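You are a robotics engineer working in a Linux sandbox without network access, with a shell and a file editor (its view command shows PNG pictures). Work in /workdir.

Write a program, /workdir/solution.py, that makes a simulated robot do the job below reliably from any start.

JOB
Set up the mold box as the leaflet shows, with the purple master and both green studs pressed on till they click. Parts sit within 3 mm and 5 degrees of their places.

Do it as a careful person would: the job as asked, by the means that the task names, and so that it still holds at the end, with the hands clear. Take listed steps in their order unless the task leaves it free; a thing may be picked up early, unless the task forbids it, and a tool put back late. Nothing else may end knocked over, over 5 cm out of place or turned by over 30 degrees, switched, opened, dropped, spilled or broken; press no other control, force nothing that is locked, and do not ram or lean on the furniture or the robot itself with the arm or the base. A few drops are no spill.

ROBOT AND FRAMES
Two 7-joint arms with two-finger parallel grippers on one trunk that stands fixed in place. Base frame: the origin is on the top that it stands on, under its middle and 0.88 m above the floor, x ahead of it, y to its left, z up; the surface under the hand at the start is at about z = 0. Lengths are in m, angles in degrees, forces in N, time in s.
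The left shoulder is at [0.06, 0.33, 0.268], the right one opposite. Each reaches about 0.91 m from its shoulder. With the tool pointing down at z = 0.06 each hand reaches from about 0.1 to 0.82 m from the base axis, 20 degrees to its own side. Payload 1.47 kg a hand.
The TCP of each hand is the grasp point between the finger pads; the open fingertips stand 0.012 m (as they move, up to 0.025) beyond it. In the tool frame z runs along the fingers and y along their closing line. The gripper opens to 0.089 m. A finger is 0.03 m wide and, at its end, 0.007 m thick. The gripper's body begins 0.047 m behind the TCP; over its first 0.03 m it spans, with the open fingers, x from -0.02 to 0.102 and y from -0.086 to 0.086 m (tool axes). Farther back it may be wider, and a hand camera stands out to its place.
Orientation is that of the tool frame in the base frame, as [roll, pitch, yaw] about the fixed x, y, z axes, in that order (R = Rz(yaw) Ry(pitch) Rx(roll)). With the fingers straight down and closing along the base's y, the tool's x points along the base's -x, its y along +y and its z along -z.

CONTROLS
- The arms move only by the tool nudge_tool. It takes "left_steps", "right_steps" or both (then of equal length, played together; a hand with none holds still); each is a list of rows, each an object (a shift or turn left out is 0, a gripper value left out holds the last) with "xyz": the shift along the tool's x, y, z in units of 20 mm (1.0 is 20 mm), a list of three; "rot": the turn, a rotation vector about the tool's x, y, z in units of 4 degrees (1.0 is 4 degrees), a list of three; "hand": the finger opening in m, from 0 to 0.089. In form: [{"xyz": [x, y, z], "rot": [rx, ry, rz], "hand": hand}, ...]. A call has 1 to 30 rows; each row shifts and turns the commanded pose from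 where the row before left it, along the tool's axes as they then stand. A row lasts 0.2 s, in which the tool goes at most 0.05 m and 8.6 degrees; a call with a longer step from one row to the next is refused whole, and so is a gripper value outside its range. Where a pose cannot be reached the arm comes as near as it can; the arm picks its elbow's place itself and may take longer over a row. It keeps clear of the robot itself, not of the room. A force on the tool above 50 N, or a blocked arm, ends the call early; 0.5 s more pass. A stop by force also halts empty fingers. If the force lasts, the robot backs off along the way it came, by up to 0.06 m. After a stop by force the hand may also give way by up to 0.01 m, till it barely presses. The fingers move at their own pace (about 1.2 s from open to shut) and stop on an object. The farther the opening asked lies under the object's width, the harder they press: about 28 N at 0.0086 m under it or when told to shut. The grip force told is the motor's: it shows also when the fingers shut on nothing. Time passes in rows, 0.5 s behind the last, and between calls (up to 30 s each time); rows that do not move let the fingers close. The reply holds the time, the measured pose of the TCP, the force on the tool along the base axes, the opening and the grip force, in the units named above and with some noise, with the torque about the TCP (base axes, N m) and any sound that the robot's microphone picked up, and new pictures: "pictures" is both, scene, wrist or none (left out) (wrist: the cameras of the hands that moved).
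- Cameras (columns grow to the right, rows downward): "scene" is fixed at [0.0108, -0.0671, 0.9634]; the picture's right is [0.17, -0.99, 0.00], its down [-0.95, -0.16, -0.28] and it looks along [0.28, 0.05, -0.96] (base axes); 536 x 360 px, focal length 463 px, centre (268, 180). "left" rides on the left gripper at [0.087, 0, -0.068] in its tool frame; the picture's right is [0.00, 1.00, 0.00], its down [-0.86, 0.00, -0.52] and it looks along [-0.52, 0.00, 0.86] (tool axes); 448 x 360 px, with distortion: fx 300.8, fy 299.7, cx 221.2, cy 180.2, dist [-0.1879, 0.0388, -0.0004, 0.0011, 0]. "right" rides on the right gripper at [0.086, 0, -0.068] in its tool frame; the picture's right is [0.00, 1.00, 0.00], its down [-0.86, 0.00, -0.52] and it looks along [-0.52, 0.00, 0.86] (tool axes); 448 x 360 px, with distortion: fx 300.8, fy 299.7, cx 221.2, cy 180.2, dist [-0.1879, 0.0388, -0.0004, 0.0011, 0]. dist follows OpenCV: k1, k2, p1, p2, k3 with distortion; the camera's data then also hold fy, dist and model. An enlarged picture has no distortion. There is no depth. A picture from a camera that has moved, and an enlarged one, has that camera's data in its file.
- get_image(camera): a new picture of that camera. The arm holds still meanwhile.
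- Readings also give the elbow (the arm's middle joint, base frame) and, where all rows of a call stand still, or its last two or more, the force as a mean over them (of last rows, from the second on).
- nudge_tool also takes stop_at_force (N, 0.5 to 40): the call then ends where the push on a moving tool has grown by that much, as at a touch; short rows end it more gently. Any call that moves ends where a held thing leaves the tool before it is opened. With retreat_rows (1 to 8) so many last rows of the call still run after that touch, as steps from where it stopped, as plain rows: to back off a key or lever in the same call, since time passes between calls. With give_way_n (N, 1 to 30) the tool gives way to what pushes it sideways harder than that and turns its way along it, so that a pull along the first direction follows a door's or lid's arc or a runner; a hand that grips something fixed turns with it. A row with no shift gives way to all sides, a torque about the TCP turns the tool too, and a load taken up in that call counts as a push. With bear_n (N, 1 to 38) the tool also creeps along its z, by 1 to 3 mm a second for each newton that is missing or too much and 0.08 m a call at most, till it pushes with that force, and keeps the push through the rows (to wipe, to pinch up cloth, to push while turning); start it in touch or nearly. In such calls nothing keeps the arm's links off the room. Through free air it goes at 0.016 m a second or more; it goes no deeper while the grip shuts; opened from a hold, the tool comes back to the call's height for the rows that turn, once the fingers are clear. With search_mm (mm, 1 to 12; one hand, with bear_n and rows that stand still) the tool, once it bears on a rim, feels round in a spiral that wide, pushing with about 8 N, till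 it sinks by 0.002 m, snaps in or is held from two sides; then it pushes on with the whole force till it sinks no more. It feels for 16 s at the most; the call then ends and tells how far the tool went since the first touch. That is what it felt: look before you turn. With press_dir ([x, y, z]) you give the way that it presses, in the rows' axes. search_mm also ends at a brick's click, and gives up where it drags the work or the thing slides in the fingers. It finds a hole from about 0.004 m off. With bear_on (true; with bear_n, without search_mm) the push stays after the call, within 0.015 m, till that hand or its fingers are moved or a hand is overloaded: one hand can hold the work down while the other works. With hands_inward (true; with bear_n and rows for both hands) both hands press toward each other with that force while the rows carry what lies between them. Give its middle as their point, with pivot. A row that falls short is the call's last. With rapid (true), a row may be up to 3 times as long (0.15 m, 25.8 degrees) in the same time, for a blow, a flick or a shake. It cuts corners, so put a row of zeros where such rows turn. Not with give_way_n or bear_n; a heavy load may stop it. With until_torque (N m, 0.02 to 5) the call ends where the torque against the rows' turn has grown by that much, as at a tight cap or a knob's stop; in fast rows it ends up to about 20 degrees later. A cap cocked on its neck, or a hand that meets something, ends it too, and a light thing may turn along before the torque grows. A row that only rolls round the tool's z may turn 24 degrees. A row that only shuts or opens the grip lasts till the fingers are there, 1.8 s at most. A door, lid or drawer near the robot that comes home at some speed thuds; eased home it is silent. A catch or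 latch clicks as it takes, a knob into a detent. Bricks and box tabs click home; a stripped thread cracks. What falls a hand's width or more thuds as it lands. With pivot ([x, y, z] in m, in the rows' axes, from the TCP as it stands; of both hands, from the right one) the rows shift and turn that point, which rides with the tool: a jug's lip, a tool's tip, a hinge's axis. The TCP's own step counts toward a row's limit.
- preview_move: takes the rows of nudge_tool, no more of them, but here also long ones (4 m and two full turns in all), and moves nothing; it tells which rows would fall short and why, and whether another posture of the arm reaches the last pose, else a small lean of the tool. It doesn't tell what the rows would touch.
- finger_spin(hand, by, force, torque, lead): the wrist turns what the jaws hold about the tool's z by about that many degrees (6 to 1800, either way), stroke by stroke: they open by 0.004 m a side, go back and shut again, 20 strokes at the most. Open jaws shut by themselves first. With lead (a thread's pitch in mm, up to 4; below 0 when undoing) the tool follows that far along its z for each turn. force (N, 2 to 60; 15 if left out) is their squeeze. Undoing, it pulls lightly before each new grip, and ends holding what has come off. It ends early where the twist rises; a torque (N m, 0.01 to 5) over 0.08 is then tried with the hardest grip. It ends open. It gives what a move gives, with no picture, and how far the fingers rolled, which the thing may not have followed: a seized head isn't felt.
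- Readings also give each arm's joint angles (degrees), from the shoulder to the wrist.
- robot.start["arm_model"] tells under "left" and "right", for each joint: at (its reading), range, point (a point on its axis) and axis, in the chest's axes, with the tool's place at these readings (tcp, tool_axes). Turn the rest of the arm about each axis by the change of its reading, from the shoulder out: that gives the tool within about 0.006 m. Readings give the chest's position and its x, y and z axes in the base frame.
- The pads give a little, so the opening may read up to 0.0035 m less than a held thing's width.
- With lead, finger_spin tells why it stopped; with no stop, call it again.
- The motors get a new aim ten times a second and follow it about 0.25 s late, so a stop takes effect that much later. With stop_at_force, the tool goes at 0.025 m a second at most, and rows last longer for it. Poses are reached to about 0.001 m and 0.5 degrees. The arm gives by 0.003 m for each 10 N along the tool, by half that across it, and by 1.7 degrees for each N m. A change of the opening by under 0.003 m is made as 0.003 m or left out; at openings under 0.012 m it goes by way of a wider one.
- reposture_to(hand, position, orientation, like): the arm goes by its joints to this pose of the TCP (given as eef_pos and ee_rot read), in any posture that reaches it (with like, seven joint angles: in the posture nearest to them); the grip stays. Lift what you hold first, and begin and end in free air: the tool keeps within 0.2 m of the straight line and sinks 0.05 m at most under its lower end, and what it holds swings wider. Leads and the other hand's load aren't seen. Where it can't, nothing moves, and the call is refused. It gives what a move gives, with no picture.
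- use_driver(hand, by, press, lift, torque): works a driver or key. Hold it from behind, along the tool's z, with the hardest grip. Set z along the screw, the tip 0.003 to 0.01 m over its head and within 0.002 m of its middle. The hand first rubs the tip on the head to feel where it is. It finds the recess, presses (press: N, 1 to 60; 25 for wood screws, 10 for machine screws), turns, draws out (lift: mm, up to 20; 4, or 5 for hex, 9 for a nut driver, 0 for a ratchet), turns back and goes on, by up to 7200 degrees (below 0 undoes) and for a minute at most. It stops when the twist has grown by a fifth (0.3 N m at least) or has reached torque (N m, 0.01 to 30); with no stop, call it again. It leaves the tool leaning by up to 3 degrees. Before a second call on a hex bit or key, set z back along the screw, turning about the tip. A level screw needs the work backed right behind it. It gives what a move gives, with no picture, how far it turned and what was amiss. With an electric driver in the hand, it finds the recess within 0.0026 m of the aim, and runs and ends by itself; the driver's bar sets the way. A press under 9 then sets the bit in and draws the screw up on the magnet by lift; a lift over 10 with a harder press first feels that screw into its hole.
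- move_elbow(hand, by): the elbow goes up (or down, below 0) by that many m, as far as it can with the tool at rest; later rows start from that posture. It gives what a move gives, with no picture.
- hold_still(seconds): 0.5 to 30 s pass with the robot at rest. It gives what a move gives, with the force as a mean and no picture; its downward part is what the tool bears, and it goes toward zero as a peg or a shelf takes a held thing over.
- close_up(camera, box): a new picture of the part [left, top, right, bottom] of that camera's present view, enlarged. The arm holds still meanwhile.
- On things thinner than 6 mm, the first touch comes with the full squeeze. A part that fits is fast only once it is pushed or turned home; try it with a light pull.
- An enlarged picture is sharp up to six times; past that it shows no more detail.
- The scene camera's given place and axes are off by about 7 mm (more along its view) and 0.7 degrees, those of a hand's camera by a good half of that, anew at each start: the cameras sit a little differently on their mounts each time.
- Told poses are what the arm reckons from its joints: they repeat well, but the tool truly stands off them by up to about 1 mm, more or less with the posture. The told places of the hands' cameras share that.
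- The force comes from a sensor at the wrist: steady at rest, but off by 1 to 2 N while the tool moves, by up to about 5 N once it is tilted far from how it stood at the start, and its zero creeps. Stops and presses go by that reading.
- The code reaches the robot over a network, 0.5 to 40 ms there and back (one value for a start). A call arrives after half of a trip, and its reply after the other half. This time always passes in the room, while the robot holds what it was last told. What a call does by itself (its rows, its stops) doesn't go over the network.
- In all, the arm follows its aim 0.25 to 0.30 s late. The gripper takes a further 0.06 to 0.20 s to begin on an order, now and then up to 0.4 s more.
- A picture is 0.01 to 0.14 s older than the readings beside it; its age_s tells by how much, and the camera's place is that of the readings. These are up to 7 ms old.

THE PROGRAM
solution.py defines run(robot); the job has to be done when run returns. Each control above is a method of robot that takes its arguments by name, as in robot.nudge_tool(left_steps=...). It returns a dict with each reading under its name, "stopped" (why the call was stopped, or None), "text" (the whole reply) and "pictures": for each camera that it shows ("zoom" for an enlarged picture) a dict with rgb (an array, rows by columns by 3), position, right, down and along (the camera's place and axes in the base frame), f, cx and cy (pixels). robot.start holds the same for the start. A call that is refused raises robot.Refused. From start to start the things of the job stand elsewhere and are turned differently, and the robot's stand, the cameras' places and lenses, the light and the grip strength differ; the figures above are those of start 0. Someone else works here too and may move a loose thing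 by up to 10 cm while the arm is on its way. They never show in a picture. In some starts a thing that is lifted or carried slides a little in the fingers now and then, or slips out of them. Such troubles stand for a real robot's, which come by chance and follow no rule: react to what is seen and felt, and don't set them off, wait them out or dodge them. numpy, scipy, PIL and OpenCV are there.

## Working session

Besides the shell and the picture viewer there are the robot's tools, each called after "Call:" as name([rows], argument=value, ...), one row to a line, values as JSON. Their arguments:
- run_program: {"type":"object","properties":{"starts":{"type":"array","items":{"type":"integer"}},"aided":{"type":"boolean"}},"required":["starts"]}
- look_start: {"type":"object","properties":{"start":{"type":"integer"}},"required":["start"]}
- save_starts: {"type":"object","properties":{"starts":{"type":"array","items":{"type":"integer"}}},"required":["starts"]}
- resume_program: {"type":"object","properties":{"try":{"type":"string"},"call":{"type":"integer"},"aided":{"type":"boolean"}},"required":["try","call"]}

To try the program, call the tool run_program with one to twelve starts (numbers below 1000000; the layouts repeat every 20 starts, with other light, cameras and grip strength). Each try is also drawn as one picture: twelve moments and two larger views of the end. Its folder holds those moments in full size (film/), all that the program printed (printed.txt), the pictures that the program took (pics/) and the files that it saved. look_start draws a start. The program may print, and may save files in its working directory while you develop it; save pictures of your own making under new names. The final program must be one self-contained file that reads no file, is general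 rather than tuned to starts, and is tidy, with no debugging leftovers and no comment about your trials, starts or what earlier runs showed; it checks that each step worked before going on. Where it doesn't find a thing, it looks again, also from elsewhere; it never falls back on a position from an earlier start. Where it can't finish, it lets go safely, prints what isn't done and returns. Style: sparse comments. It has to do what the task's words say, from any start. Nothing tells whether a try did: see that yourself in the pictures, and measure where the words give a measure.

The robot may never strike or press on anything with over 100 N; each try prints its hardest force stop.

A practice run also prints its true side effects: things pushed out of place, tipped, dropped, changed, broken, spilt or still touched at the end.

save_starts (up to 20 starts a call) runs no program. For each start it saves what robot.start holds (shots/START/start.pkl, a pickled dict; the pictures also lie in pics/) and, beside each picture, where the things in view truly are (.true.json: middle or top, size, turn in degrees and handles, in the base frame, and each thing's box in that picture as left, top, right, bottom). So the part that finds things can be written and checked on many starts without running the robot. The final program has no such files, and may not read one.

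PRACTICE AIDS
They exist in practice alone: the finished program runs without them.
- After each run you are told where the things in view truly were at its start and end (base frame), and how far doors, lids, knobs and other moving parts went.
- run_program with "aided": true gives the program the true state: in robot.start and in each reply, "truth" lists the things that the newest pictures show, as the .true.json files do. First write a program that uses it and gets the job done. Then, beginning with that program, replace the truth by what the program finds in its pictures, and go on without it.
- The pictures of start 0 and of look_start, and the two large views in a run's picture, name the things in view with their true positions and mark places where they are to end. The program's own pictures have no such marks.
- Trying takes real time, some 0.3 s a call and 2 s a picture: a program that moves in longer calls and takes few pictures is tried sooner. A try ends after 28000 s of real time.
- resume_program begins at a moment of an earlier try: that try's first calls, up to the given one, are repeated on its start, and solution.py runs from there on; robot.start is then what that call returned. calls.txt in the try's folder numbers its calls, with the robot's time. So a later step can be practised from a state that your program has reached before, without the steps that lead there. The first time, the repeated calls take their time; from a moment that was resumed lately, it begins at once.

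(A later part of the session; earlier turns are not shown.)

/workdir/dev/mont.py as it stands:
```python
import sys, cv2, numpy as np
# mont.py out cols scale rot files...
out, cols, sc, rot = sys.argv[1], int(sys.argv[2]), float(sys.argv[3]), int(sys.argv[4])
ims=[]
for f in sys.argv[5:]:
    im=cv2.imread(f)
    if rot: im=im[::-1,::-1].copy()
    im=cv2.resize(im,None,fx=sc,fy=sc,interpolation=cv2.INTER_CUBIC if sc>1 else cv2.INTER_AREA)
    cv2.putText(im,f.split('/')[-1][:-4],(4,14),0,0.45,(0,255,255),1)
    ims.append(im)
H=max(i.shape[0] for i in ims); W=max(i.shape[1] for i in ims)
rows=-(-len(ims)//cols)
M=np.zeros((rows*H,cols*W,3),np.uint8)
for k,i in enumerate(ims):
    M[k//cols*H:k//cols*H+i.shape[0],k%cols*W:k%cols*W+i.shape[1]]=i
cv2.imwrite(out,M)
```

View /workdir/v/sc0.png

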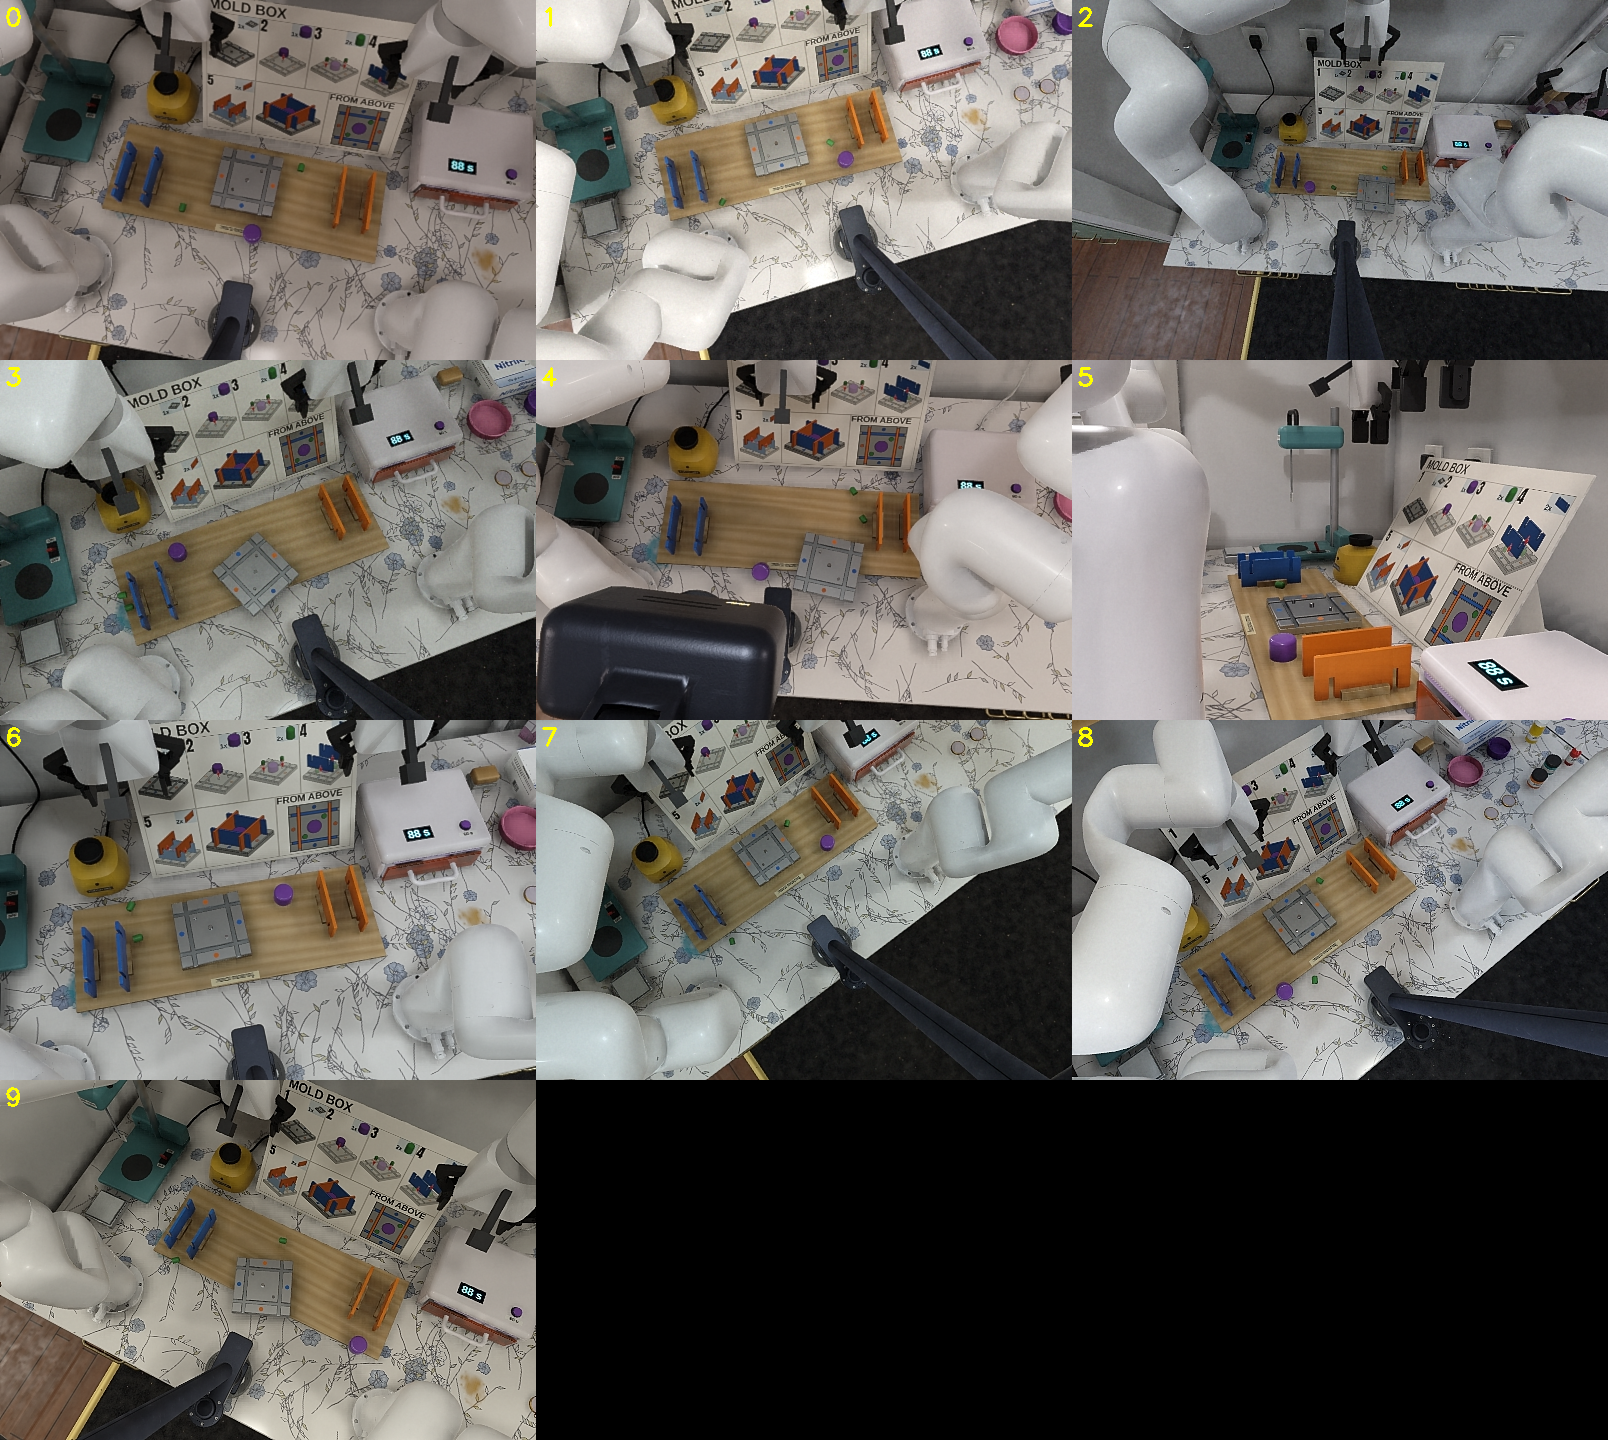

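```bash
cd /workdir; python3 - <<'E'
import pickle,json,numpy as np,glob
for n in range(20):
    s=pickle.load(open(f'shots/{n}/start.pkl','rb'))
    th={}
    for f in glob.glob(f'shots/{n}/pics/*.true.json'):
        for t in json.load(open(f))['things']:
            th[(t['name'],tuple(t['centre']))]=t
    o=[]
    for k in ('grooved base','paperweight master','locating stud','blue wall','orange wall'):
        for (nm,c),t in th.items():
            if nm==k: o.append('%s(%.3f,%.3f,%.3f|%d,%d)'%(nm[:2],*c,t['yaw'],t['tilt']))
    print(n,' '.join(o))
print(s.keys())
print(s['arm_model'])
print({k:(v if k!='rgb' else v.shape) for k,v in s['pictures']['left'].items()})
E
ls runs/007_start0/pics | head -80
```

```text
0 gr(0.288,0.028,0.022|-92,0) pa(0.179,-0.002,0.023|-149,0) lo(0.210,0.152,0.016|177,90) lo(0.341,-0.079,0.016|-3,90) bl(0.261,0.284,0.036|-2,0) bl(0.259,0.224,0.036|-2,0) or(0.281,-0.166,0.036|-2,0) or(0.279,-0.226,0.036|-2,0)
1 gr(0.275,0.113,0.022|-92,0) pa(0.192,-0.037,0.023|-143,0) lo(0.176,0.275,0.016|134,90) lo(0.244,-0.014,0.016|36,90) bl(0.247,0.369,0.036|-2,0) bl(0.246,0.309,0.036|-2,0) or(0.268,-0.082,0.036|-2,0) or(0.267,-0.142,0.036|-2,0)
2 gr(0.198,-0.100,0.022|-94,0) pa(0.209,0.135,0.023|123,0) bl(0.265,0.248,0.036|0,0) bl(0.265,0.188,0.036|0,0) or(0.299,-0.202,0.036|0,0) or(0.299,-0.262,0.036|0,0)
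3 gr(0.207,0.052,0.022|113,0) pa(0.308,0.195,0.023|-66,0) lo(0.257,0.333,0.016|88,90) lo(0.227,0.324,0.016|-91,90) bl(0.228,0.300,0.036|2,0) bl(0.230,0.240,0.036|2,0) or(0.277,-0.149,0.036|2,0) or(0.279,-0.209,0.036|2,0)
4 gr(0.145,-0.100,0.022|-9,0) pa(0.126,0.047,0.020|34,23) lo(0.260,-0.173,0.016|124,90) lo(0.329,-0.148,0.016|125,90) bl(0.215,0.245,0.036|0,0) bl(0.215,0.185,0.036|0,0) or(0.249,-0.205,0.036|0,0) or(0.249,-0.265,0.036|0,0)
5 gr(0.291,0.111,0.022|-90,0) pa(0.217,-0.022,0.023|140,0) lo(0.334,-0.047,0.016|105,90) lo(0.268,0.276,0.016|-41,90) bl(0.255,0.366,0.036|0,0) bl(0.255,0.306,0.036|0,0) or(0.291,-0.084,0.036|0,0) or(0.291,-0.144,0.036|0,0)
6 gr(0.280,0.032,0.022|2,0) pa(0.323,-0.118,0.023|147,0) lo(0.358,0.178,0.016|147,90) lo(0.291,0.170,0.016|-81,90) bl(0.253,0.257,0.036|-1,0) bl(0.253,0.197,0.036|-1,0) or(0.283,-0.193,0.036|-1,0) or(0.282,-0.253,0.036|-1,0)
7 gr(0.300,-0.010,0.022|-90,0) pa(0.224,-0.155,0.023|-79,0) lo(0.163,0.195,0.007|-111,90) lo(0.334,-0.103,0.016|-49,90) bl(0.265,0.245,0.036|0,0) bl(0.265,0.185,0.036|0,0) or(0.299,-0.205,0.036|0,0) or(0.299,-0.265,0.036|0,0)
8 gr(0.296,0.041,0.022|-90,0) pa(0.172,0.171,0.020|29,25) lo(0.154,0.099,0.007|-122,90) lo(0.352,-0.060,0.016|-61,90) bl(0.260,0.296,0.036|0,0) bl(0.260,0.236,0.036|0,0) or(0.297,-0.154,0.036|0,0) or(0.297,-0.214,0.036|0,0)
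9 gr(0.207,0.021,0.022|22,0) pa(0.178,-0.225,0.023|-106,0) lo(0.176,0.235,0.016|-52,90) lo(0.331,0.030,0.016|110,90) bl(0.255,0.266,0.036|-1,0) bl(0.255,0.206,0.036|-1,0) or(0.285,-0.185,0.036|-1,0) or(0.284,-0.245,0.036|-1,0)
10 gr(0.231,0.007,0.022|83,0) pa(0.282,-0.309,0.014|-1,0) lo(0.137,0.149,0.007|-114,90) lo(0.298,-0.151,0.016|93,90) bl(0.263,0.267,0.036|-2,0) bl(0.261,0.207,0.036|-2,0) or(0.281,-0.184,0.036|-2,0) or(0.279,-0.244,0.036|-2,0)
11 gr(0.302,0.001,0.022|-4,0) pa(0.191,-0.010,0.023|98,0) lo(0.344,0.182,0.016|112,90) lo(0.181,0.074,0.016|75,90) bl(0.260,0.351,0.036|-2,0) bl(0.258,0.291,0.036|-2,0) or(0.276,-0.100,0.036|-2,0) or(0.274,-0.160,0.036|-2,0)
12 gr(0.269,-0.043,0.022|-85,0) pa(0.182,-0.241,0.023|43,0) lo(0.276,0.079,0.016|78,90) lo(0.281,-0.268,0.016|-19,90) bl(0.213,0.208,0.036|5,0) bl(0.218,0.148,0.036|5,0) or(0.284,-0.238,0.036|5,0) or(0.289,-0.297,0.036|5,0)
13 gr(0.178,0.125,0.022|11,0) pa(0.199,0.006,0.023|-37,0) lo(0.305,0.172,0.016|-117,90) lo(0.176,-0.135,0.016|108,90) bl(0.232,0.320,0.036|3,0) bl(0.234,0.260,0.036|3,0) or(0.287,-0.128,0.036|3,0) or(0.290,-0.188,0.036|3,0)
14 gr(0.295,0.099,0.022|-91,0) pa(0.171,0.026,0.021|74,26) lo(0.331,0.192,0.016|12,90) lo(0.254,0.324,0.016|32,90) bl(0.262,0.355,0.036|-1,0) bl(0.262,0.295,0.036|-1,0) or(0.292,-0.095,0.036|-1,0) or(0.291,-0.155,0.036|-1,0)
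15 gr(0.238,-0.059,0.022|91,0) pa(0.179,0.075,0.023|-129,0) lo(0.356,-0.071,0.016|30,90) lo(0.328,0.200,0.016|-4,90) bl(0.260,0.305,0.036|-1,0) bl(0.259,0.245,0.036|-1,0) or(0.285,-0.146,0.036|-1,0) or(0.284,-0.206,0.036|-1,0)
16 gr(0.168,0.100,0.022|-86,0) pa(0.257,-0.030,0.023|97,0) lo(0.269,0.230,0.016|-63,90) bl(0.215,0.345,0.036|0,0) bl(0.215,0.285,0.036|0,0) or(0.249,-0.105,0.036|0,0) or(0.249,-0.165,0.036|0,0)
17 gr(0.274,0.112,0.022|-92,0) pa(0.314,-0.045,0.023|6,0) lo(0.209,0.215,0.016|75,90) lo(0.292,0.002,0.016|-25,90) bl(0.248,0.368,0.036|-2,0) bl(0.246,0.308,0.036|-2,0) or(0.266,-0.083,0.036|-2,0) or(0.264,-0.143,0.036|-2,0)
18 gr(0.310,0.018,0.022|17,0) pa(0.188,-0.200,0.023|-56,0) lo(0.165,0.243,0.009|-173,157) lo(0.232,-0.148,0.016|65,90) bl(0.265,0.245,0.036|0,0) bl(0.265,0.185,0.036|0,0) or(0.299,-0.205,0.036|0,0) or(0.299,-0.265,0.036|0,0)
19 gr(0.229,0.046,0.022|-109,0) pa(0.191,-0.104,0.023|111,0) lo(0.203,0.212,0.016|-104,90) lo(0.343,-0.113,0.007|25,90) bl(0.215,0.295,0.036|0,0) bl(0.215,0.235,0.036|0,0) or(0.249,-0.155,0.036|0,0) or(0.249,-0.215,0.036|0,0)
dict_keys(['stopped', 'text', 'clock', 'left_eef_pos', 'left_ee_rot', 'left_force', 'left_moment', 'left_grip_width', 'left_gripper_force', 'left_joint angles', 'left_elbow', 'right_eef_pos', 'right_ee_rot', 'right_force', 'right_moment', 'right_grip_width', 'right_gripper_force', 'right_joint angles', 'right_elbow', 'chest position', 'chest axes', 'pictures', 'arm_model'])
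{'left': {'at': [61.39, -29.53, -23.47, 120.49, -11.28, 86.97, -138.68], 'range': [[-175.0, 175.0], [-116.0, 118.0], [-175.0, 175.0], [-3.0, 181.0], [-175.0, 175.0], [-95.0, 178.0], [-175.0, 175.0]], 'point': [[0.06, 0.33, 0.0], [0.06, 0.33, 0.0], [-0.0091, 0.4568, 0.255], [0.0293, 0.43, 0.2787], [0.2993, 0.2131, 0.3369], [0.2993, 0.2131, 0.3369], [0.3564, 0.1629, 0.2399]], 'axis': [[0.0, 0.0, -1.0], [0.8779, 0.4788, 0.0], [0.236, -0.4327, -0.8701], [0.6394, 0.7434, -0.1963], [-0.7503, 0.659, 0.0518], [0.6599, 0.7514, -0.001], [-0.0001, 0.0014, 1.0]], 'slides': [False, False, False, False, False, False, False], 'tcp': [0.3564, 0.1626, 0.0901], 'tool_axes': [[-1.0, -0.0005, -0.0001], [-0.0005, 1.0, -0.0014], [0.0001, -0.0014, -1.0]]}, 'right': {'at': [61.17, -32.95, -24.63, 127.91, -13.21, 82.75, -138.17], 'range': [[-175.0, 175.0], [-116.0, 118.0], [-175.0, 175.0], [-3.0, 181.0], [-175.0, 175.0], [-95.0, 178.0], [-175.0, 175.0]], 'point': [[0.06, -0.33, 0.0], [0.06, -0.33, 0.0], [-0.0168, -0.4696, 0.2459], [0.0216, -0.4451, 0.2719], [0.2937, -0.2254, 0.3037], [0.2937, -0.2254, 0.3037], [0.3504, -0.1747, 0.2068]], 'axis': [[0.0, 0.0, 1.0], [-0.8761, 0.4822, 0.0], [-0.2623, -0.4766, 0.8391], [-0.6278, 0.7447, 0.2267], [0.7394, 0.6615, -0.1255], [-0.6668, 0.7453, -0.0001], [0.0006, 0.0004, -1.0]], 'slides': [False, False, False, False, False, False, False], 'tcp': [0.3505, -0.1746, 0.057], 'tool_axes': [[-1.0, 0.0002, -0.0006], [0.0002, 1.0, 0.0004], [0.0006, 0.0004, -1.0]]}}
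{'position': array([0.2701, 0.1618, 0.4261]), 'right': array([ 1.0e-04,  1.0e+00, -1.3e-03]), 'down': array([8.556e-01, 6.000e-04, 5.178e-01]), 'along': array([ 0.5178, -0.0011, -0.8556]), 'f': 300.8, 'cx': 221.2, 'cy': 180.2, 'fy': 299.7, 'dist': array([-0.1879,  0.0388, -0.0004,  0.0011,  0.    ]), 'model': 'radial', 'age_s': 0.028, 'rgb': (360, 448, 3)}
000_left.json
000_left.png
000_right.json
000_right.png
000_scene.json
000_scene.png
040_scene.json
040_scene.png
041_right.json
041_right.png
050_scene.json
050_scene.png
051_right.json
051_right.png
052_zoom.json
052_zoom.png
054_scene.json
054_scene.png
055_right.json
055_right.png
057_right.json
057_right.png
059_scene.json
059_scene.png
060_right.json
060_right.png
062_scene.json
062_scene.png
063_right.json
063_right.png
068_zoom.json
068_zoom.png
069_right.json
069_right.png
077_scene.json
077_scene.png
078_right.json
078_right.png
079_zoom.json
079_zoom.png
084_scene.json
084_scene.png
085_right.json
085_right.png
086_zoom.json
086_zoom.png
088_scene.json
088_scene.png
089_right.json
089_right.png
091_scene.json
091_scene.png
092_right.json
092_right.png
099_scene.json
099_scene.png
100_right.json
100_right.png
102_right.json
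102_right.png
105_right.json
105_right.png
110_right.json
110_right.png
114_right.json
114_right.png
117_right.json
117_right.png
122_right.json
122_right.png
126_scene.json
126_scene.png
127_right.json
127_right.png
130_right.json
130_right.png
134_right.json
134_right.png
138_right.json
138_right.png
```

```bash
cd /workdir; P=runs/007_start0/pics; python3 dev/mont.py v/a.png 4 1 1 $P/041_right.png $P/051_right.png $P/052_zoom.png $P/057_right.png $P/063_right.png $P/068_zoom.png $P/069_right.png $P/078_right.png $P/079_zoom.png $P/085_right.png $P/086_zoom.png $P/092_right.png $P/102_right.png $P/105_right.png $P/110_right.png $P/114_right.png $P/117_right.png $P/122_right.png $P/127_right.png $(ls $P/*zoom.png | tail -1); cat runs/007_start0/printed.txt | cut -c1-220 | head -90
```

```text
go right [ 0.3  -0.2   0.28] err [-0.6 -0.4  0.1] ang 0.2 F [-0.1, 0.4, 0.3] w 0.0888 None [71.8, -50.2, -30.3, 142.3, -23.1, 84.1, -126.1]
jump [  72.  -50.  -30.  142.  -23.   84. -126.] [ 62.9 -20.6  -6.9 149.2  -3.1  51.3 -31.6] [61.4, -20.3, -5.5, 149.0, -2.5, 51.5, -31.9] err [0.1 0.2 0.1] 2.7s []
1.2 1 [ 0.2  0.3 -0.1] [-179.9, 0.2, 89.9]
1.2 1 [0.2 0.1 0. ] [-179.9, 0.2, 89.9]
1.2 4 [-0.3 -0.5  0.2] [-179.9, 0.2, 89.9]
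2.5 1 [-0.2 -0.2 -0.4] [-179.9, 0.2, 89.9]
2.5 4 [ 0.  -0.1  0.1] [-179.9, 0.2, 89.9]
5 1 [-0.1  0.4  0.3] [180.0, 0.1, 89.9]
5 4 [-0.1  0.3  0. ] [-179.9, 0.2, 89.9]
1.2 1 [ 0.1  0.2 -0.1] [-179.9, 0.2, 89.9]
-20 2 [ 0.  -0.2  0.4] [180.0, 0.1, 89.9]
1.2 1 [0.  0.  0.3] [-179.9, 0.2, 89.9]
1.2 1 [-0.1 -0.1 -0.1] [-179.9, 0.2, 89.9]
20 1 [-0.1 -0.6 -0.3] [-179.9, 0.2, 89.9]
-2 1 [-0.3 -0.4 -0.1] [180.0, 0.1, 89.9]
-2 1 [ 0.  -0.1  0.2] [180.0, 0.1, 89.9]
go right [ 0.179 -0.002  0.08 ] err [-0.6  0.   0.1] ang 0.3 F [0.2, 0.1, 0.2] w 0.0599 None [66.3, -7.1, 4.0, 152.6, 0.7, 34.8, -20.2]
grip 0.06 0.0599 0.0
go right [ 0.179 -0.002  0.043] err [0.5 0.  0.3] ang 0.2 F [0.2, -0.1, -0.4] w 0.0599 None [65.8, -0.6, 4.2, 153.9, 0.6, 26.4, -20.5]
grip 0.0 0.0375 27.9
go right [ 0.179 -0.002  0.1  ] err [0.4 0.  0.3] ang 0.2 F [0.3, -0.1, -0.1] w 0.0375 None [65.4, -10.5, 4.7, 151.7, 1.3, 38.9, -21.1]
go right [0.2879 0.028  0.1   ] err [ 0.5 -0.4 -0.7] ang 0.3 F [0.2, -0.1, -0.6] w 0.0375 None [58.5, 3.1, -1.0, 136.6, -0.2, 40.4, -32.2]
go right [0.2879 0.028  0.0742] err [-0.6 -0.2 -0.1] ang 0.2 F [0.1, -0.1, -0.1] w 0.0375 None [58.3, 6.4, -0.6, 137.8, -0.2, 35.8, -32.1]
  down [0.2879, 0.0285, 0.0624] [0.2, 0.1, 0.3] [-0.04, 0.01, 0.0] 0.0375 ['stopped in row 16 (right hand): the forc']
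grip 0.06 0.0605 0.0
go right [0.2879 0.028  0.095 ] err [-0.3 -0.2  0. ] ang 0.2 F [0.1, 0.1, -0.1] w 0.0605 None [57.8, 3.6, -0.2, 137.0, -0.2, 39.5, -32.0]
grip 0.0 0.0 23.0
  down [0.2878, 0.0281, 0.0806] [-0.1, -0.6, 0.5] [0.08, 0.0, 0.01] 0.0 ['stopped in row 13 (right hand): the forc']
  down [0.2877, 0.0279, 0.0793] [-0.4, -1.1, 1.3] [-0.01, 0.02, 0.01] 0.0 ['heard: snap', 'stopped in row 15 (right hand): the forc']
   TRUTH [('d base', [0.288, 0.029, 0.022], -92.0, 0), ('master', [0.288, 0.029, 0.041], -149.0, 0)]
go right [0.2879 0.028  0.12  ] err [-0.4 -0.6 -0.3] ang 0.5 F [-0.1, -0.2, -0.4] w 0.0 None [56.9, 0.6, 0.7, 135.7, -0.2, 43.9, -32.6]
jump [ 57.   1.   1. 136.  -0.  44. -33.] [  62.8   14.2   10.9  118.3   -3.6   47.8 -101.2] [59.6, 14.4, 14.4, 118.1, -4.9, 48.1, -100.0] err [-0.5  0.3  0.1] 2.1s []
grip 0.035 0.0347 0.1
go right [0.205  0.1518 0.06  ] err [-0.3  0.4  0.4] ang 0.5 F [-0.4, -0.1, 0.0] w 0.0347 None [59.6, 21.0, 14.0, 120.5, -7.6, 39.3, -98.7]
go right [0.205  0.1518 0.0352] err [ 0.3 -0.6 -0.6] ang 0.3 F [-0.1, 0.3, -0.3] w 0.0347 None [62.3, 24.0, 10.9, 121.0, -7.3, 35.6, -98.6]
grip 0.0 0.0137 27.6
go right [0.205  0.1518 0.16  ] err [-1.3 -0.3  0.6] ang 0.2 F [0.0, 0.1, -0.2] w 0.0137 None [59.9, 10.7, 14.3, 115.7, -3.6, 54.0, -100.9]
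   TRUTH [('g stud', [0.341, -0.081, 0.016], -94.0, 90), ('g stud', [0.209, 0.151, 0.142], -96.0, 91)]
jump [  60.   11.   14.  116.   -4.   54. -101.] [   7.7   -5.9   23.6  162.   113.9   66.1 -156.8] [10.7, -5.7, 20.6, 162.0, 114.0, 65.8, -157.1] err [ 0.9  0.1 -0.1] 3.2s []
   TRUTH [('g stud', [0.288, 0.028, 0.14], -102.0, 15), ('g stud', [0.341, -0.081, 0.016], -94.0, 90)]
go right [0.2879 0.0107 0.0848] err [-0.4 -0.1 -0.5] ang 0.1 F [-1.4, 3.0, 2.3] w 0.0137 None [9.9, 12.5, 19.0, 157.9, 115.8, 66.8, -172.4]
  down [0.2874, 0.0108, 0.0762] [-1.6, 3.2, 2.3] [-0.42, -0.07, -0.26] 0.0137 ['stopped in row 11 (right hand): the forc']
   TRUTH [('g stud', [0.287, 0.028, 0.067], -102.0, 15), ('g stud', [0.341, -0.081, 0.016], -94.0, 90)]
grip 0.03 0.0297 0.0
   TRUTH [('g stud', [0.287, 0.024, 0.064], -100.0, 0), ('g stud', [0.341, -0.081, 0.016], -94.0, 90)]
go right [0.2873 0.0108 0.1561] err [-0.7 -0.4  0.5] ang 0.1 F [-1.4, 3.3, 2.2] w 0.0297 None [8.0, -8.2, 23.7, 162.6, 113.7, 66.0, -155.1]
jump [   8.   -8.   24.  163.  114.   66. -155.] [  4.7  -6.1  51.5 133.    6.1  50.9 -81. ] [5.6, -6.2, 50.6, 133.2, 6.0, 50.8, -80.8] err [ 0.1 -0.1  0.4] 3.0s []
go right [0.2913 0.0243 0.11  ] err [-0.6  0.1 -1. ] ang 0.2 F [0.1, 0.2, 0.0] w 0.0297 None [5.5, 2.6, 51.4, 136.5, -2.7, 41.9, -74.2]
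[0.287 0.024 0.064]
go right [0.2904 0.0203 0.0912] err [-0.5 -0.1 -0.4] ang 0.2 F [0.3, 0.1, 0.1] w 0.0297 None [5.9, 5.3, 50.6, 138.1, -6.2, 38.8, -71.8]
go right [0.2904 0.0203 0.084 ] err [-0.3 -0.1 -0.2] ang 0.4 F [0.1, -0.2, -0.1] w 0.0297 None [6.6, 6.9, 50.0, 138.0, -8.8, 38.3, -69.8]
grip 0.0 0.014 28.4
go right [0.2914 0.0253 0.095 ] err [-0.2  0.5  0.2] ang 0.3 F [0.1, -0.1, -0.1] w 0.014 None [6.4, 5.5, 50.6, 137.2, -6.9, 39.3, -70.9]
   TRUTH [('g stud', [0.288, 0.03, 0.075], -100.0, 1), ('g stud', [0.341, -0.081, 0.016], -94.0, 90)]
go right [ 0.3156 -0.0005  0.095 ] err [ 0.2 -0.8  0. ] ang 0.2 F [0.0, -0.1, -0.2] w 0.014 None [3.0, 3.6, 48.9, 138.5, -4.0, 39.3, -78.3]
go right [ 0.3156 -0.0005  0.0682] err [-0.4  0.8 -0.3] ang 0.2 F [-0.1, 0.1, -0.2] w 0.014 None [4.9, 9.3, 46.8, 139.1, -12.1, 35.2, -71.9]
   TRUTH [('g stud', [0.312, 0.004, 0.047], -100.0, 0), ('g stud', [0.341, -0.081, 0.016], -94.0, 90)]
  down [0.3152, 0.0005, 0.0629] [-0.1, -0.5, 0.5] [-0.03, 0.01, 0.01] 0.014 ['stopped in row 10 (right hand): the forc']
   TRUTH [('d base', [0.288, 0.029, 0.022], -92.0, 0), ('g stud', [0.312, 0.004, 0.043], -100.0, 0), ('g stud', [0.341, -0.081, 0.016], -94.0, 90)]
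  down [0.3153, 0.0008, 0.0625] [0.1, 0.2, -0.2] [-0.03, 0.0, 0.0] 0.0137 ['stopped in row 7 (right hand): the force']
   TRUTH [('d base', [0.288, 0.029, 0.022], -92.0, 0), ('g stud', [0.312, 0.004, 0.043], -100.0, 3), ('g stud', [0.341, -0.081, 0.016], -94.0, 90)]
grip 0.022 0.0221 0.1
go right [ 0.3156 -0.0005  0.085 ] err [ 0.  -0.2  0.3] ang 0.0 F [0.0, 0.1, -0.1] w 0.0221 None [3.6, 5.8, 48.5, 138.6, -7.4, 38.0, -75.5]
grip 0.0 0.0 23.4
  down [0.3163, 0.0006, 0.0704] [-0.4, -0.5, 1.9] [-0.03, 0.01, 0.0] 0.0 ['stopped in row 13 (right hand): the forc']
  down [0.3161, 0.0004, 0.0692] [-1.1, -1.2, 2.7] [-0.01, 0.04, 0.01] 0.0 ['heard: snap', 'stopped in row 13 (right hand): the forc']
   TRUTH [('d base', [0.288, 0.029, 0.022], -92.0, 0), ('g stud', [0.313, 0.003, 0.036], -103.0, 0), ('g stud', [0.341, -0.08, 0.016], -94.0, 90)]
go right [0.3161 0.0004 0.1492] err [-0.2 -0.7 -0.2] ang 0.2 F [0.2, 0.3, 0.0] w 0.0 None [2.5, -5.8, 49.3, 135.0, 5.4, 48.9, -85.1]
jump [  2.  -6.  49. 135.   5.  49. -85.] [ 50.1  29.   24.6  93.7 -13.5  60.3 -99.4] [49.0, 29.4, 26.0, 93.5, -14.4, 60.6, -98.9] err [ 0.4  0.1 -0.2] 1.8s []
grip 0.03 0.03 0.0
go right [0.259  0.2245 0.1012] err [-0.1  0.3  0.4] ang 0.2 F [-0.1, 0.2, 0.3] w 0.03 None [49.4, 33.1, 25.1, 96.3, -16.6, 54.4, -97.4]
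go right [0.259  0.2245 0.068 ] err [ 0.   0.1 -0.6] ang 0.1 F [-0.1, 0.0, -0.4] w 0.03 None [49.9, 36.2, 24.2, 97.4, -18.3, 50.4, -96.4]
grip 0.0 0.0059 27.3
go right [0.259  0.2245 0.15  ] err [ 0.1 -0.7  0.4] ang 0.4 F [-0.2, 0.0, -0.4] w 0.0059 None [47.8, 29.2, 27.3, 94.0, -14.7, 60.1, -98.8]
jump [ 48.  29.  27.  94. -15.  60. -99.] [ 38.7   1.5  14.6 128.9  -0.5  49.6 -34.6] [38.5, 1.4, 14.7, 129.0, -0.7, 49.6, -34.4] err [ 0.1 -0.8 -0.1] 2.1s []
go right [0.328  0.0277 0.0962] err [-1.3  0.3 -0.4] ang 0.2 F [-0.2, -0.2, -0.6] w 0.0059 None [38.5, 7.5, 14.8, 132.1, -2.6, 40.9, -32.9]
  down [0.328, 0.0281, 0.0794] [0.7, -0.1, 0.7] [0.07, -0.05, 0.0] 0.0059 ['stopped in row 9 (right hand): the force']
grip 0.02 0.0199 0.0
go right [0.328  0.0277 0.16  ] err [ 0.  -0.5 -0.2] ang 0.1 F [-0.3, -0.1, -0.3] w 0.0199 None [37.6, 0.5, 15.5, 128.2, 0.0, 51.3, -35.1]
   TRUTH [('d base', [0.288, 0.029, 0.022], -92.0, 0), ('e wall', [0.261, 0.285, 0.036], -2.0, 0), ('e wall', [0.281, -0.166, 0.036], -2.0, 0), ('e wall', [0.328, 0.028, 0.048], -92.0, 0), ('e wall', [0.279, -0.226, 0.03
jump [ 38.   0.  16. 128.   0.  51. -35.] [  60.5   40.2   16.9   74.2  -11.7   67.2 -100. ] [59.2, 40.5, 18.8, 74.2, -13.1, 67.3, -99.2] err [ 0.5  0.  -0.3] 2.2s []
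grip 0.03 0.03 0.0
go right [0.261  0.2845 0.1012] err [-0.3 -0.1  0.5] ang 0.4 F [0.2, -0.1, -0.2] w 0.03 None [59.0, 43.6, 18.5, 77.2, -14.3, 61.8, -98.8]
go right [0.261  0.2845 0.068 ] err [ 0.2 -0.1  0.7] ang 0.3 F [-0.2, -0.2, -0.4] w 0.03 None [59.1, 45.7, 18.0, 79.3, -15.3, 57.2, -97.7]
grip 0.0 0.0059 27.1
go right [0.261  0.2845 0.15  ] err [ 0.6 -0.3  0.2] ang 0.1 F [-0.4, -0.1, -1.2] w 0.0059 None [58.5, 40.6, 19.8, 74.2, -13.8, 67.5, -98.8]
jump [ 58.  41.  20.  74. -14.  68. -99.] [ 50.7  -6.   11.6 137.2   1.6  48.7 -26.9] [50.6, -6.0, 11.7, 137.3, 1.6, 48.7, -26.9] err [ 0.3 -0.6 -0.1] 2.3s []
go right [0.248  0.0303 0.0962] err [-0.1  1.1  1. ] ang 0.5 F [0.0, 0.3, -0.6] w 0.0059 None [50.3, 0.4, 12.3, 140.5, -0.2, 38.9, -24.9]
  down [0.2483, 0.0309, 0.0806] [0.1, -0.1, 0.4] [-0.11, -0.01, 0.01] 0.0059 ['stopped in row 9 (right hand): the force']
grip 0.02 0.0199 0.0
```

View /workdir/v/a.png

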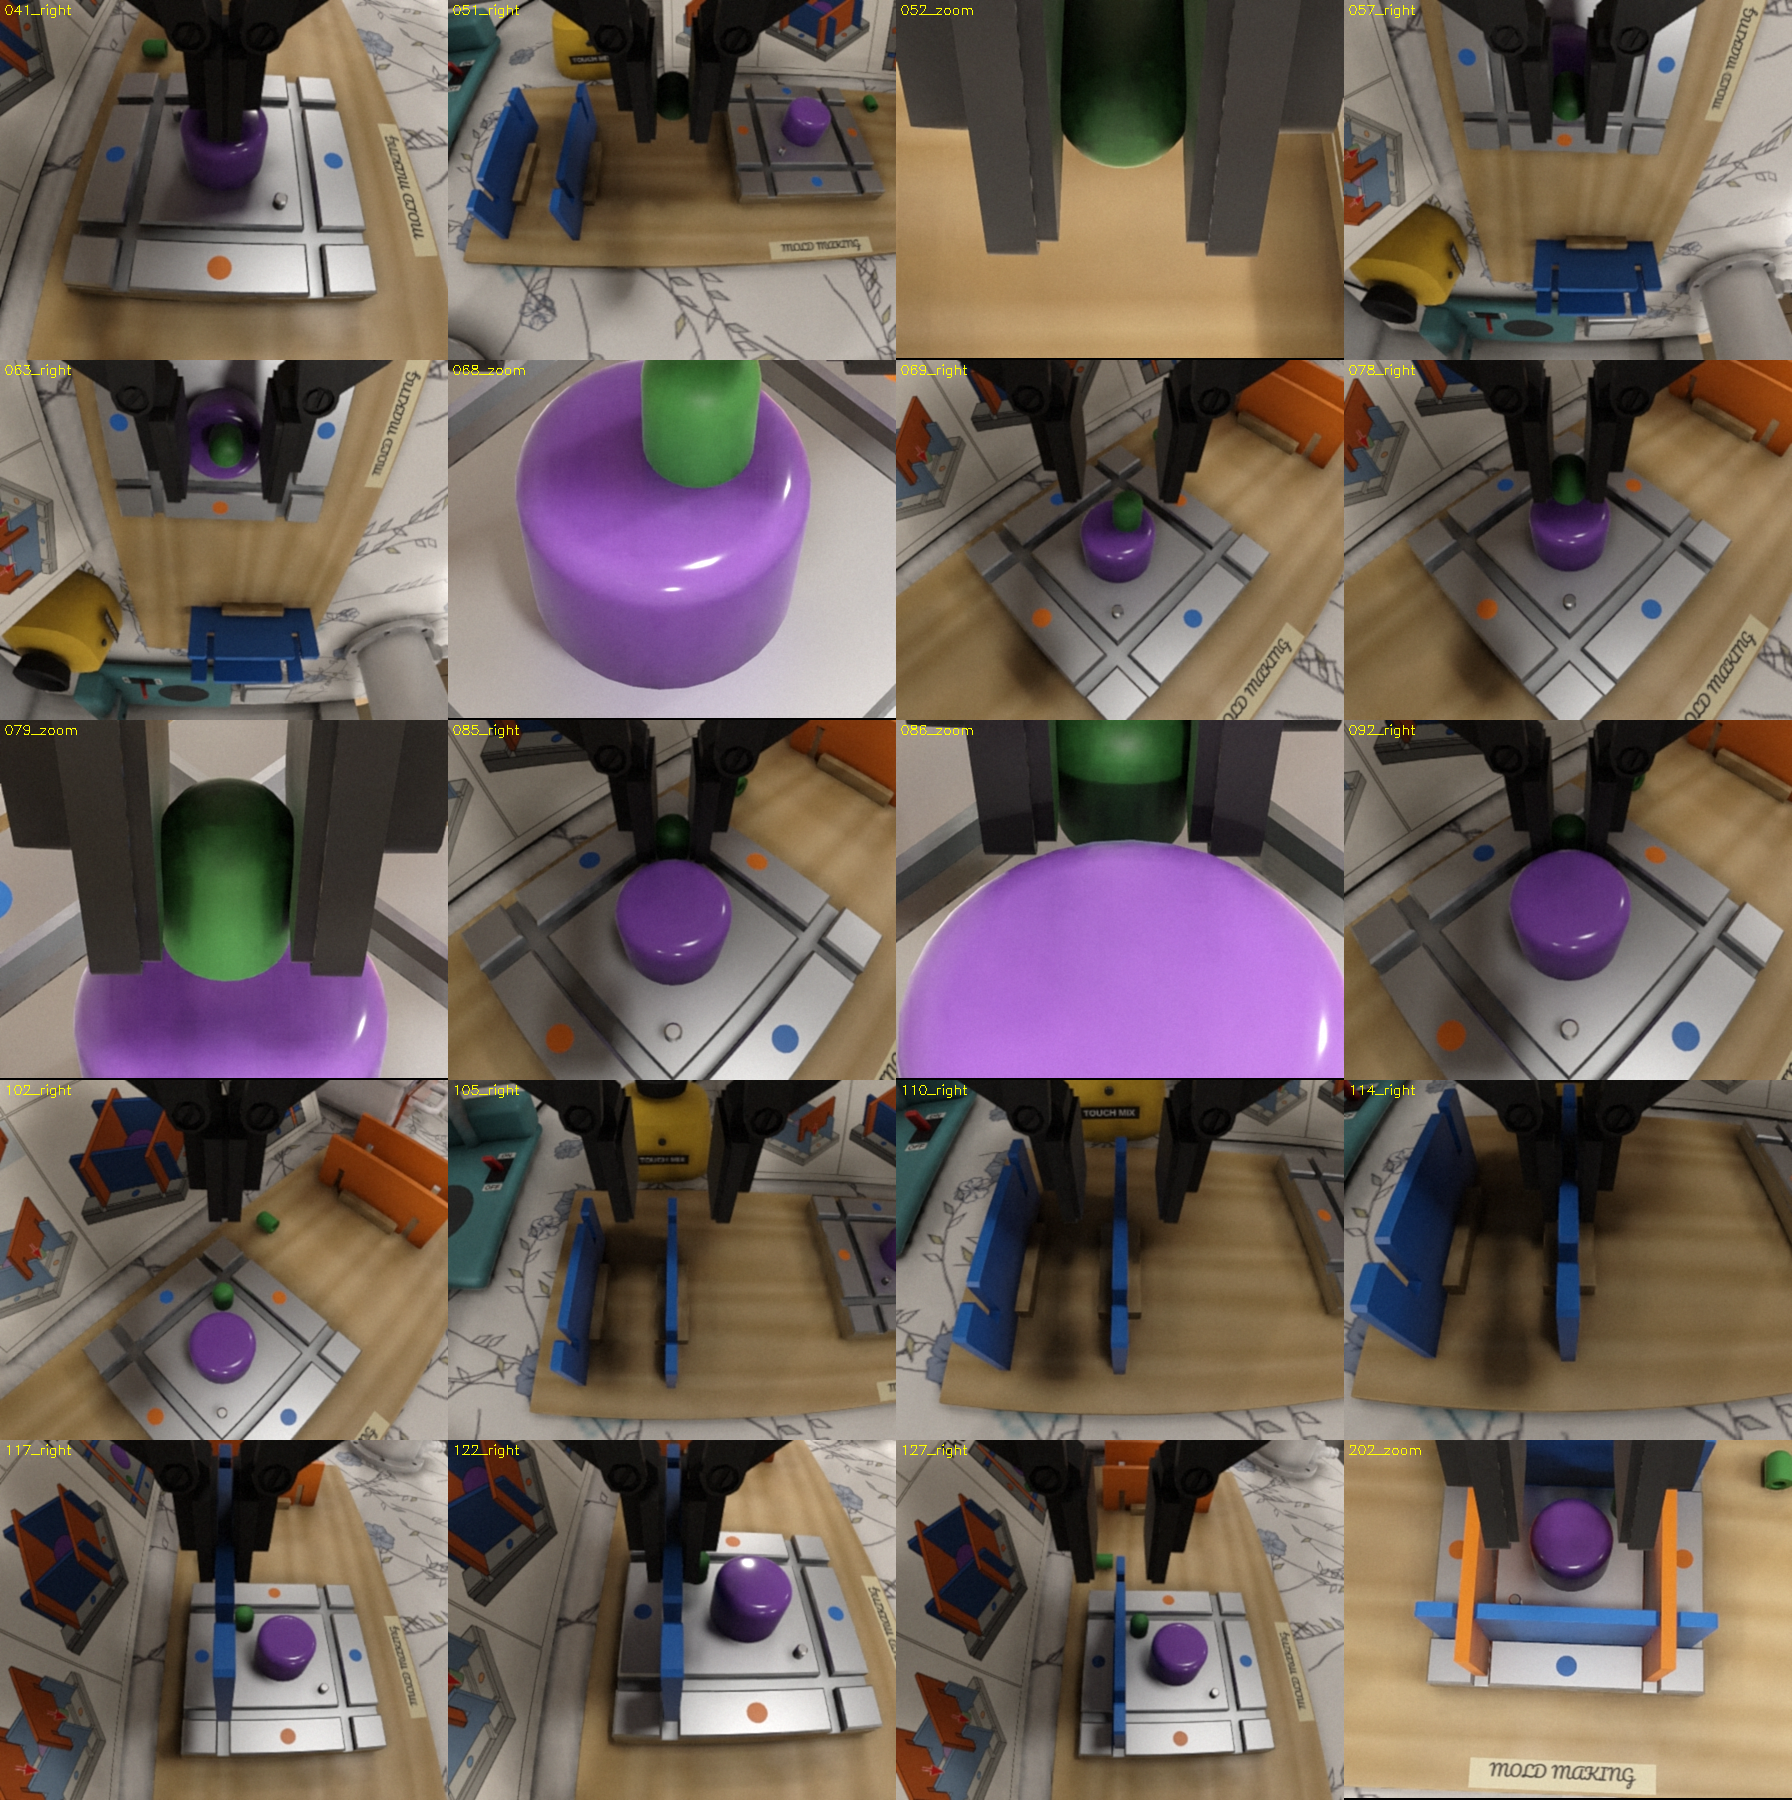

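```bash
cd /workdir; python3 dev/cal1.py | cut -c1-250 | tail -5 | head -4; cat runs/007_start0/pics/068_zoom.json; echo; cat runs/007_start0/pics/069_right.json; echo; tail -12 runs/007_start0/calls.txt | cut -c1-200; ls runs/007_start0; python3 - <<'E'
import pickle
log=pickle.load(open('runs/004_start0/log.pkl','rb'))
print(log[0].keys()); print(log[0]['text'][:1500])
E
```

```text
cam in tool [ 0.0862  0.0001 -0.0674] [-0.5167 -0.0009  0.8562]
cam in tool [ 0.0863  0.0001 -0.0676] [-0.5163 -0.0002  0.8564]
0 [-0.0002 -0.0008  0.0009 -0.0082 -0.0053 -0.0068  0.2879  0.028  -0.0323  0.026   0.0547] [-0.4708 -0.3043 -0.3882] -1.8507518544498753 0.5562512317189509
0.5 [-0.0001 -0.0008  0.001  -0.0065 -0.0074 -0.006   0.2879  0.028  -0.0331  0.026   0.0547] [-0.3749 -0.424  -0.3413] -1.897854876119524 0.5713835380940645
{"position": [0.2321, 0.0874, 0.1767], "right": [0.7313, 0.6821, -0.0013], "down": [0.5855, -0.6267, 0.5142], "along": [0.3499, -0.3768, -0.8577], "f": 1180.2, "cx": 212.9, "cy": 199.8, "age_s": 0.129}
{"position": [0.2321, 0.0874, 0.1767], "right": [0.7313, 0.682, -0.0012], "down": [0.5853, -0.6268, 0.5142], "along": [0.35, -0.3768, -0.8577], "f": 300.8, "cx": 221.2, "cy": 180.2, "fy": 299.7, "dist": [-0.1879, 0.0388, -0.0004, 0.0011, 0], "model": "radial", "age_s": 0.122}
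170 172.3 s get_image
171 173.9 s nudge_tool
172 174.7 s nudge_tool
173 175.5 s nudge_tool
174 175.5 s get_image
175 181.5 s nudge_tool
176 182.7 s nudge_tool
177 183.7 s nudge_tool
178 183.7 s get_image
179 183.8 s get_image
180 185.1 s nudge_tool
181 185.2 s close_up
calls.txt
film
film.png
pics
printed.txt
solution.py
dict_keys(['stopped', 'text', 'clock', 'left_eef_pos', 'left_ee_rot', 'left_force', 'left_moment', 'left_grip_width', 'left_gripper_force', 'left_joint angles', 'left_elbow', 'right_eef_pos', 'right_ee_rot', 'right_force', 'right_moment', 'right_grip_width', 'right_gripper_force', 'right_joint angles', 'right_elbow', "right joints allow a turn about the tool's z of", 'chest position', 'chest axes', 'pictures'])
clock: 6.2
left_eef_pos: [0.2505, 0.2998, 0.3008]
left_ee_rot: [179.9, -0.1, -179.9]
left_force: [0.0, 0.2, -0.1]
left_moment: [-0.04, 0.0, 0.0]
left_grip_width: 0.0888
left_gripper_force: 0.0
left_joint angles: [31.8, -61.0, -12.6, 147.5, -11.0, 92.9, -154.9]
left_elbow: [-0.131, 0.462, 0.455]
right_eef_pos: [0.2611, 0.0272, 0.1469]
right_ee_rot: [-179.8, 0.0, 179.9]
right_force: [0.1, -0.2, -0.1]
right_moment: [0.02, 0.01, 0.0]
right_grip_width: 0.0888
right_gripper_force: 0.0
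right_joint angles: [90.9, -5.5, -30.0, 136.5, -3.8, 48.5, -116.3]
right_elbow: [0.0859, -0.313, 0.5639]
right joints allow a turn about the tool's z of: [290.0, -60.0]
chest position: [0.0, 0.0, 0.268]
chest axes: [[1.0, 0.0, 0.0], [0.0, 1.0, 0.0], [0.0, 0.0, 1.0]]
```

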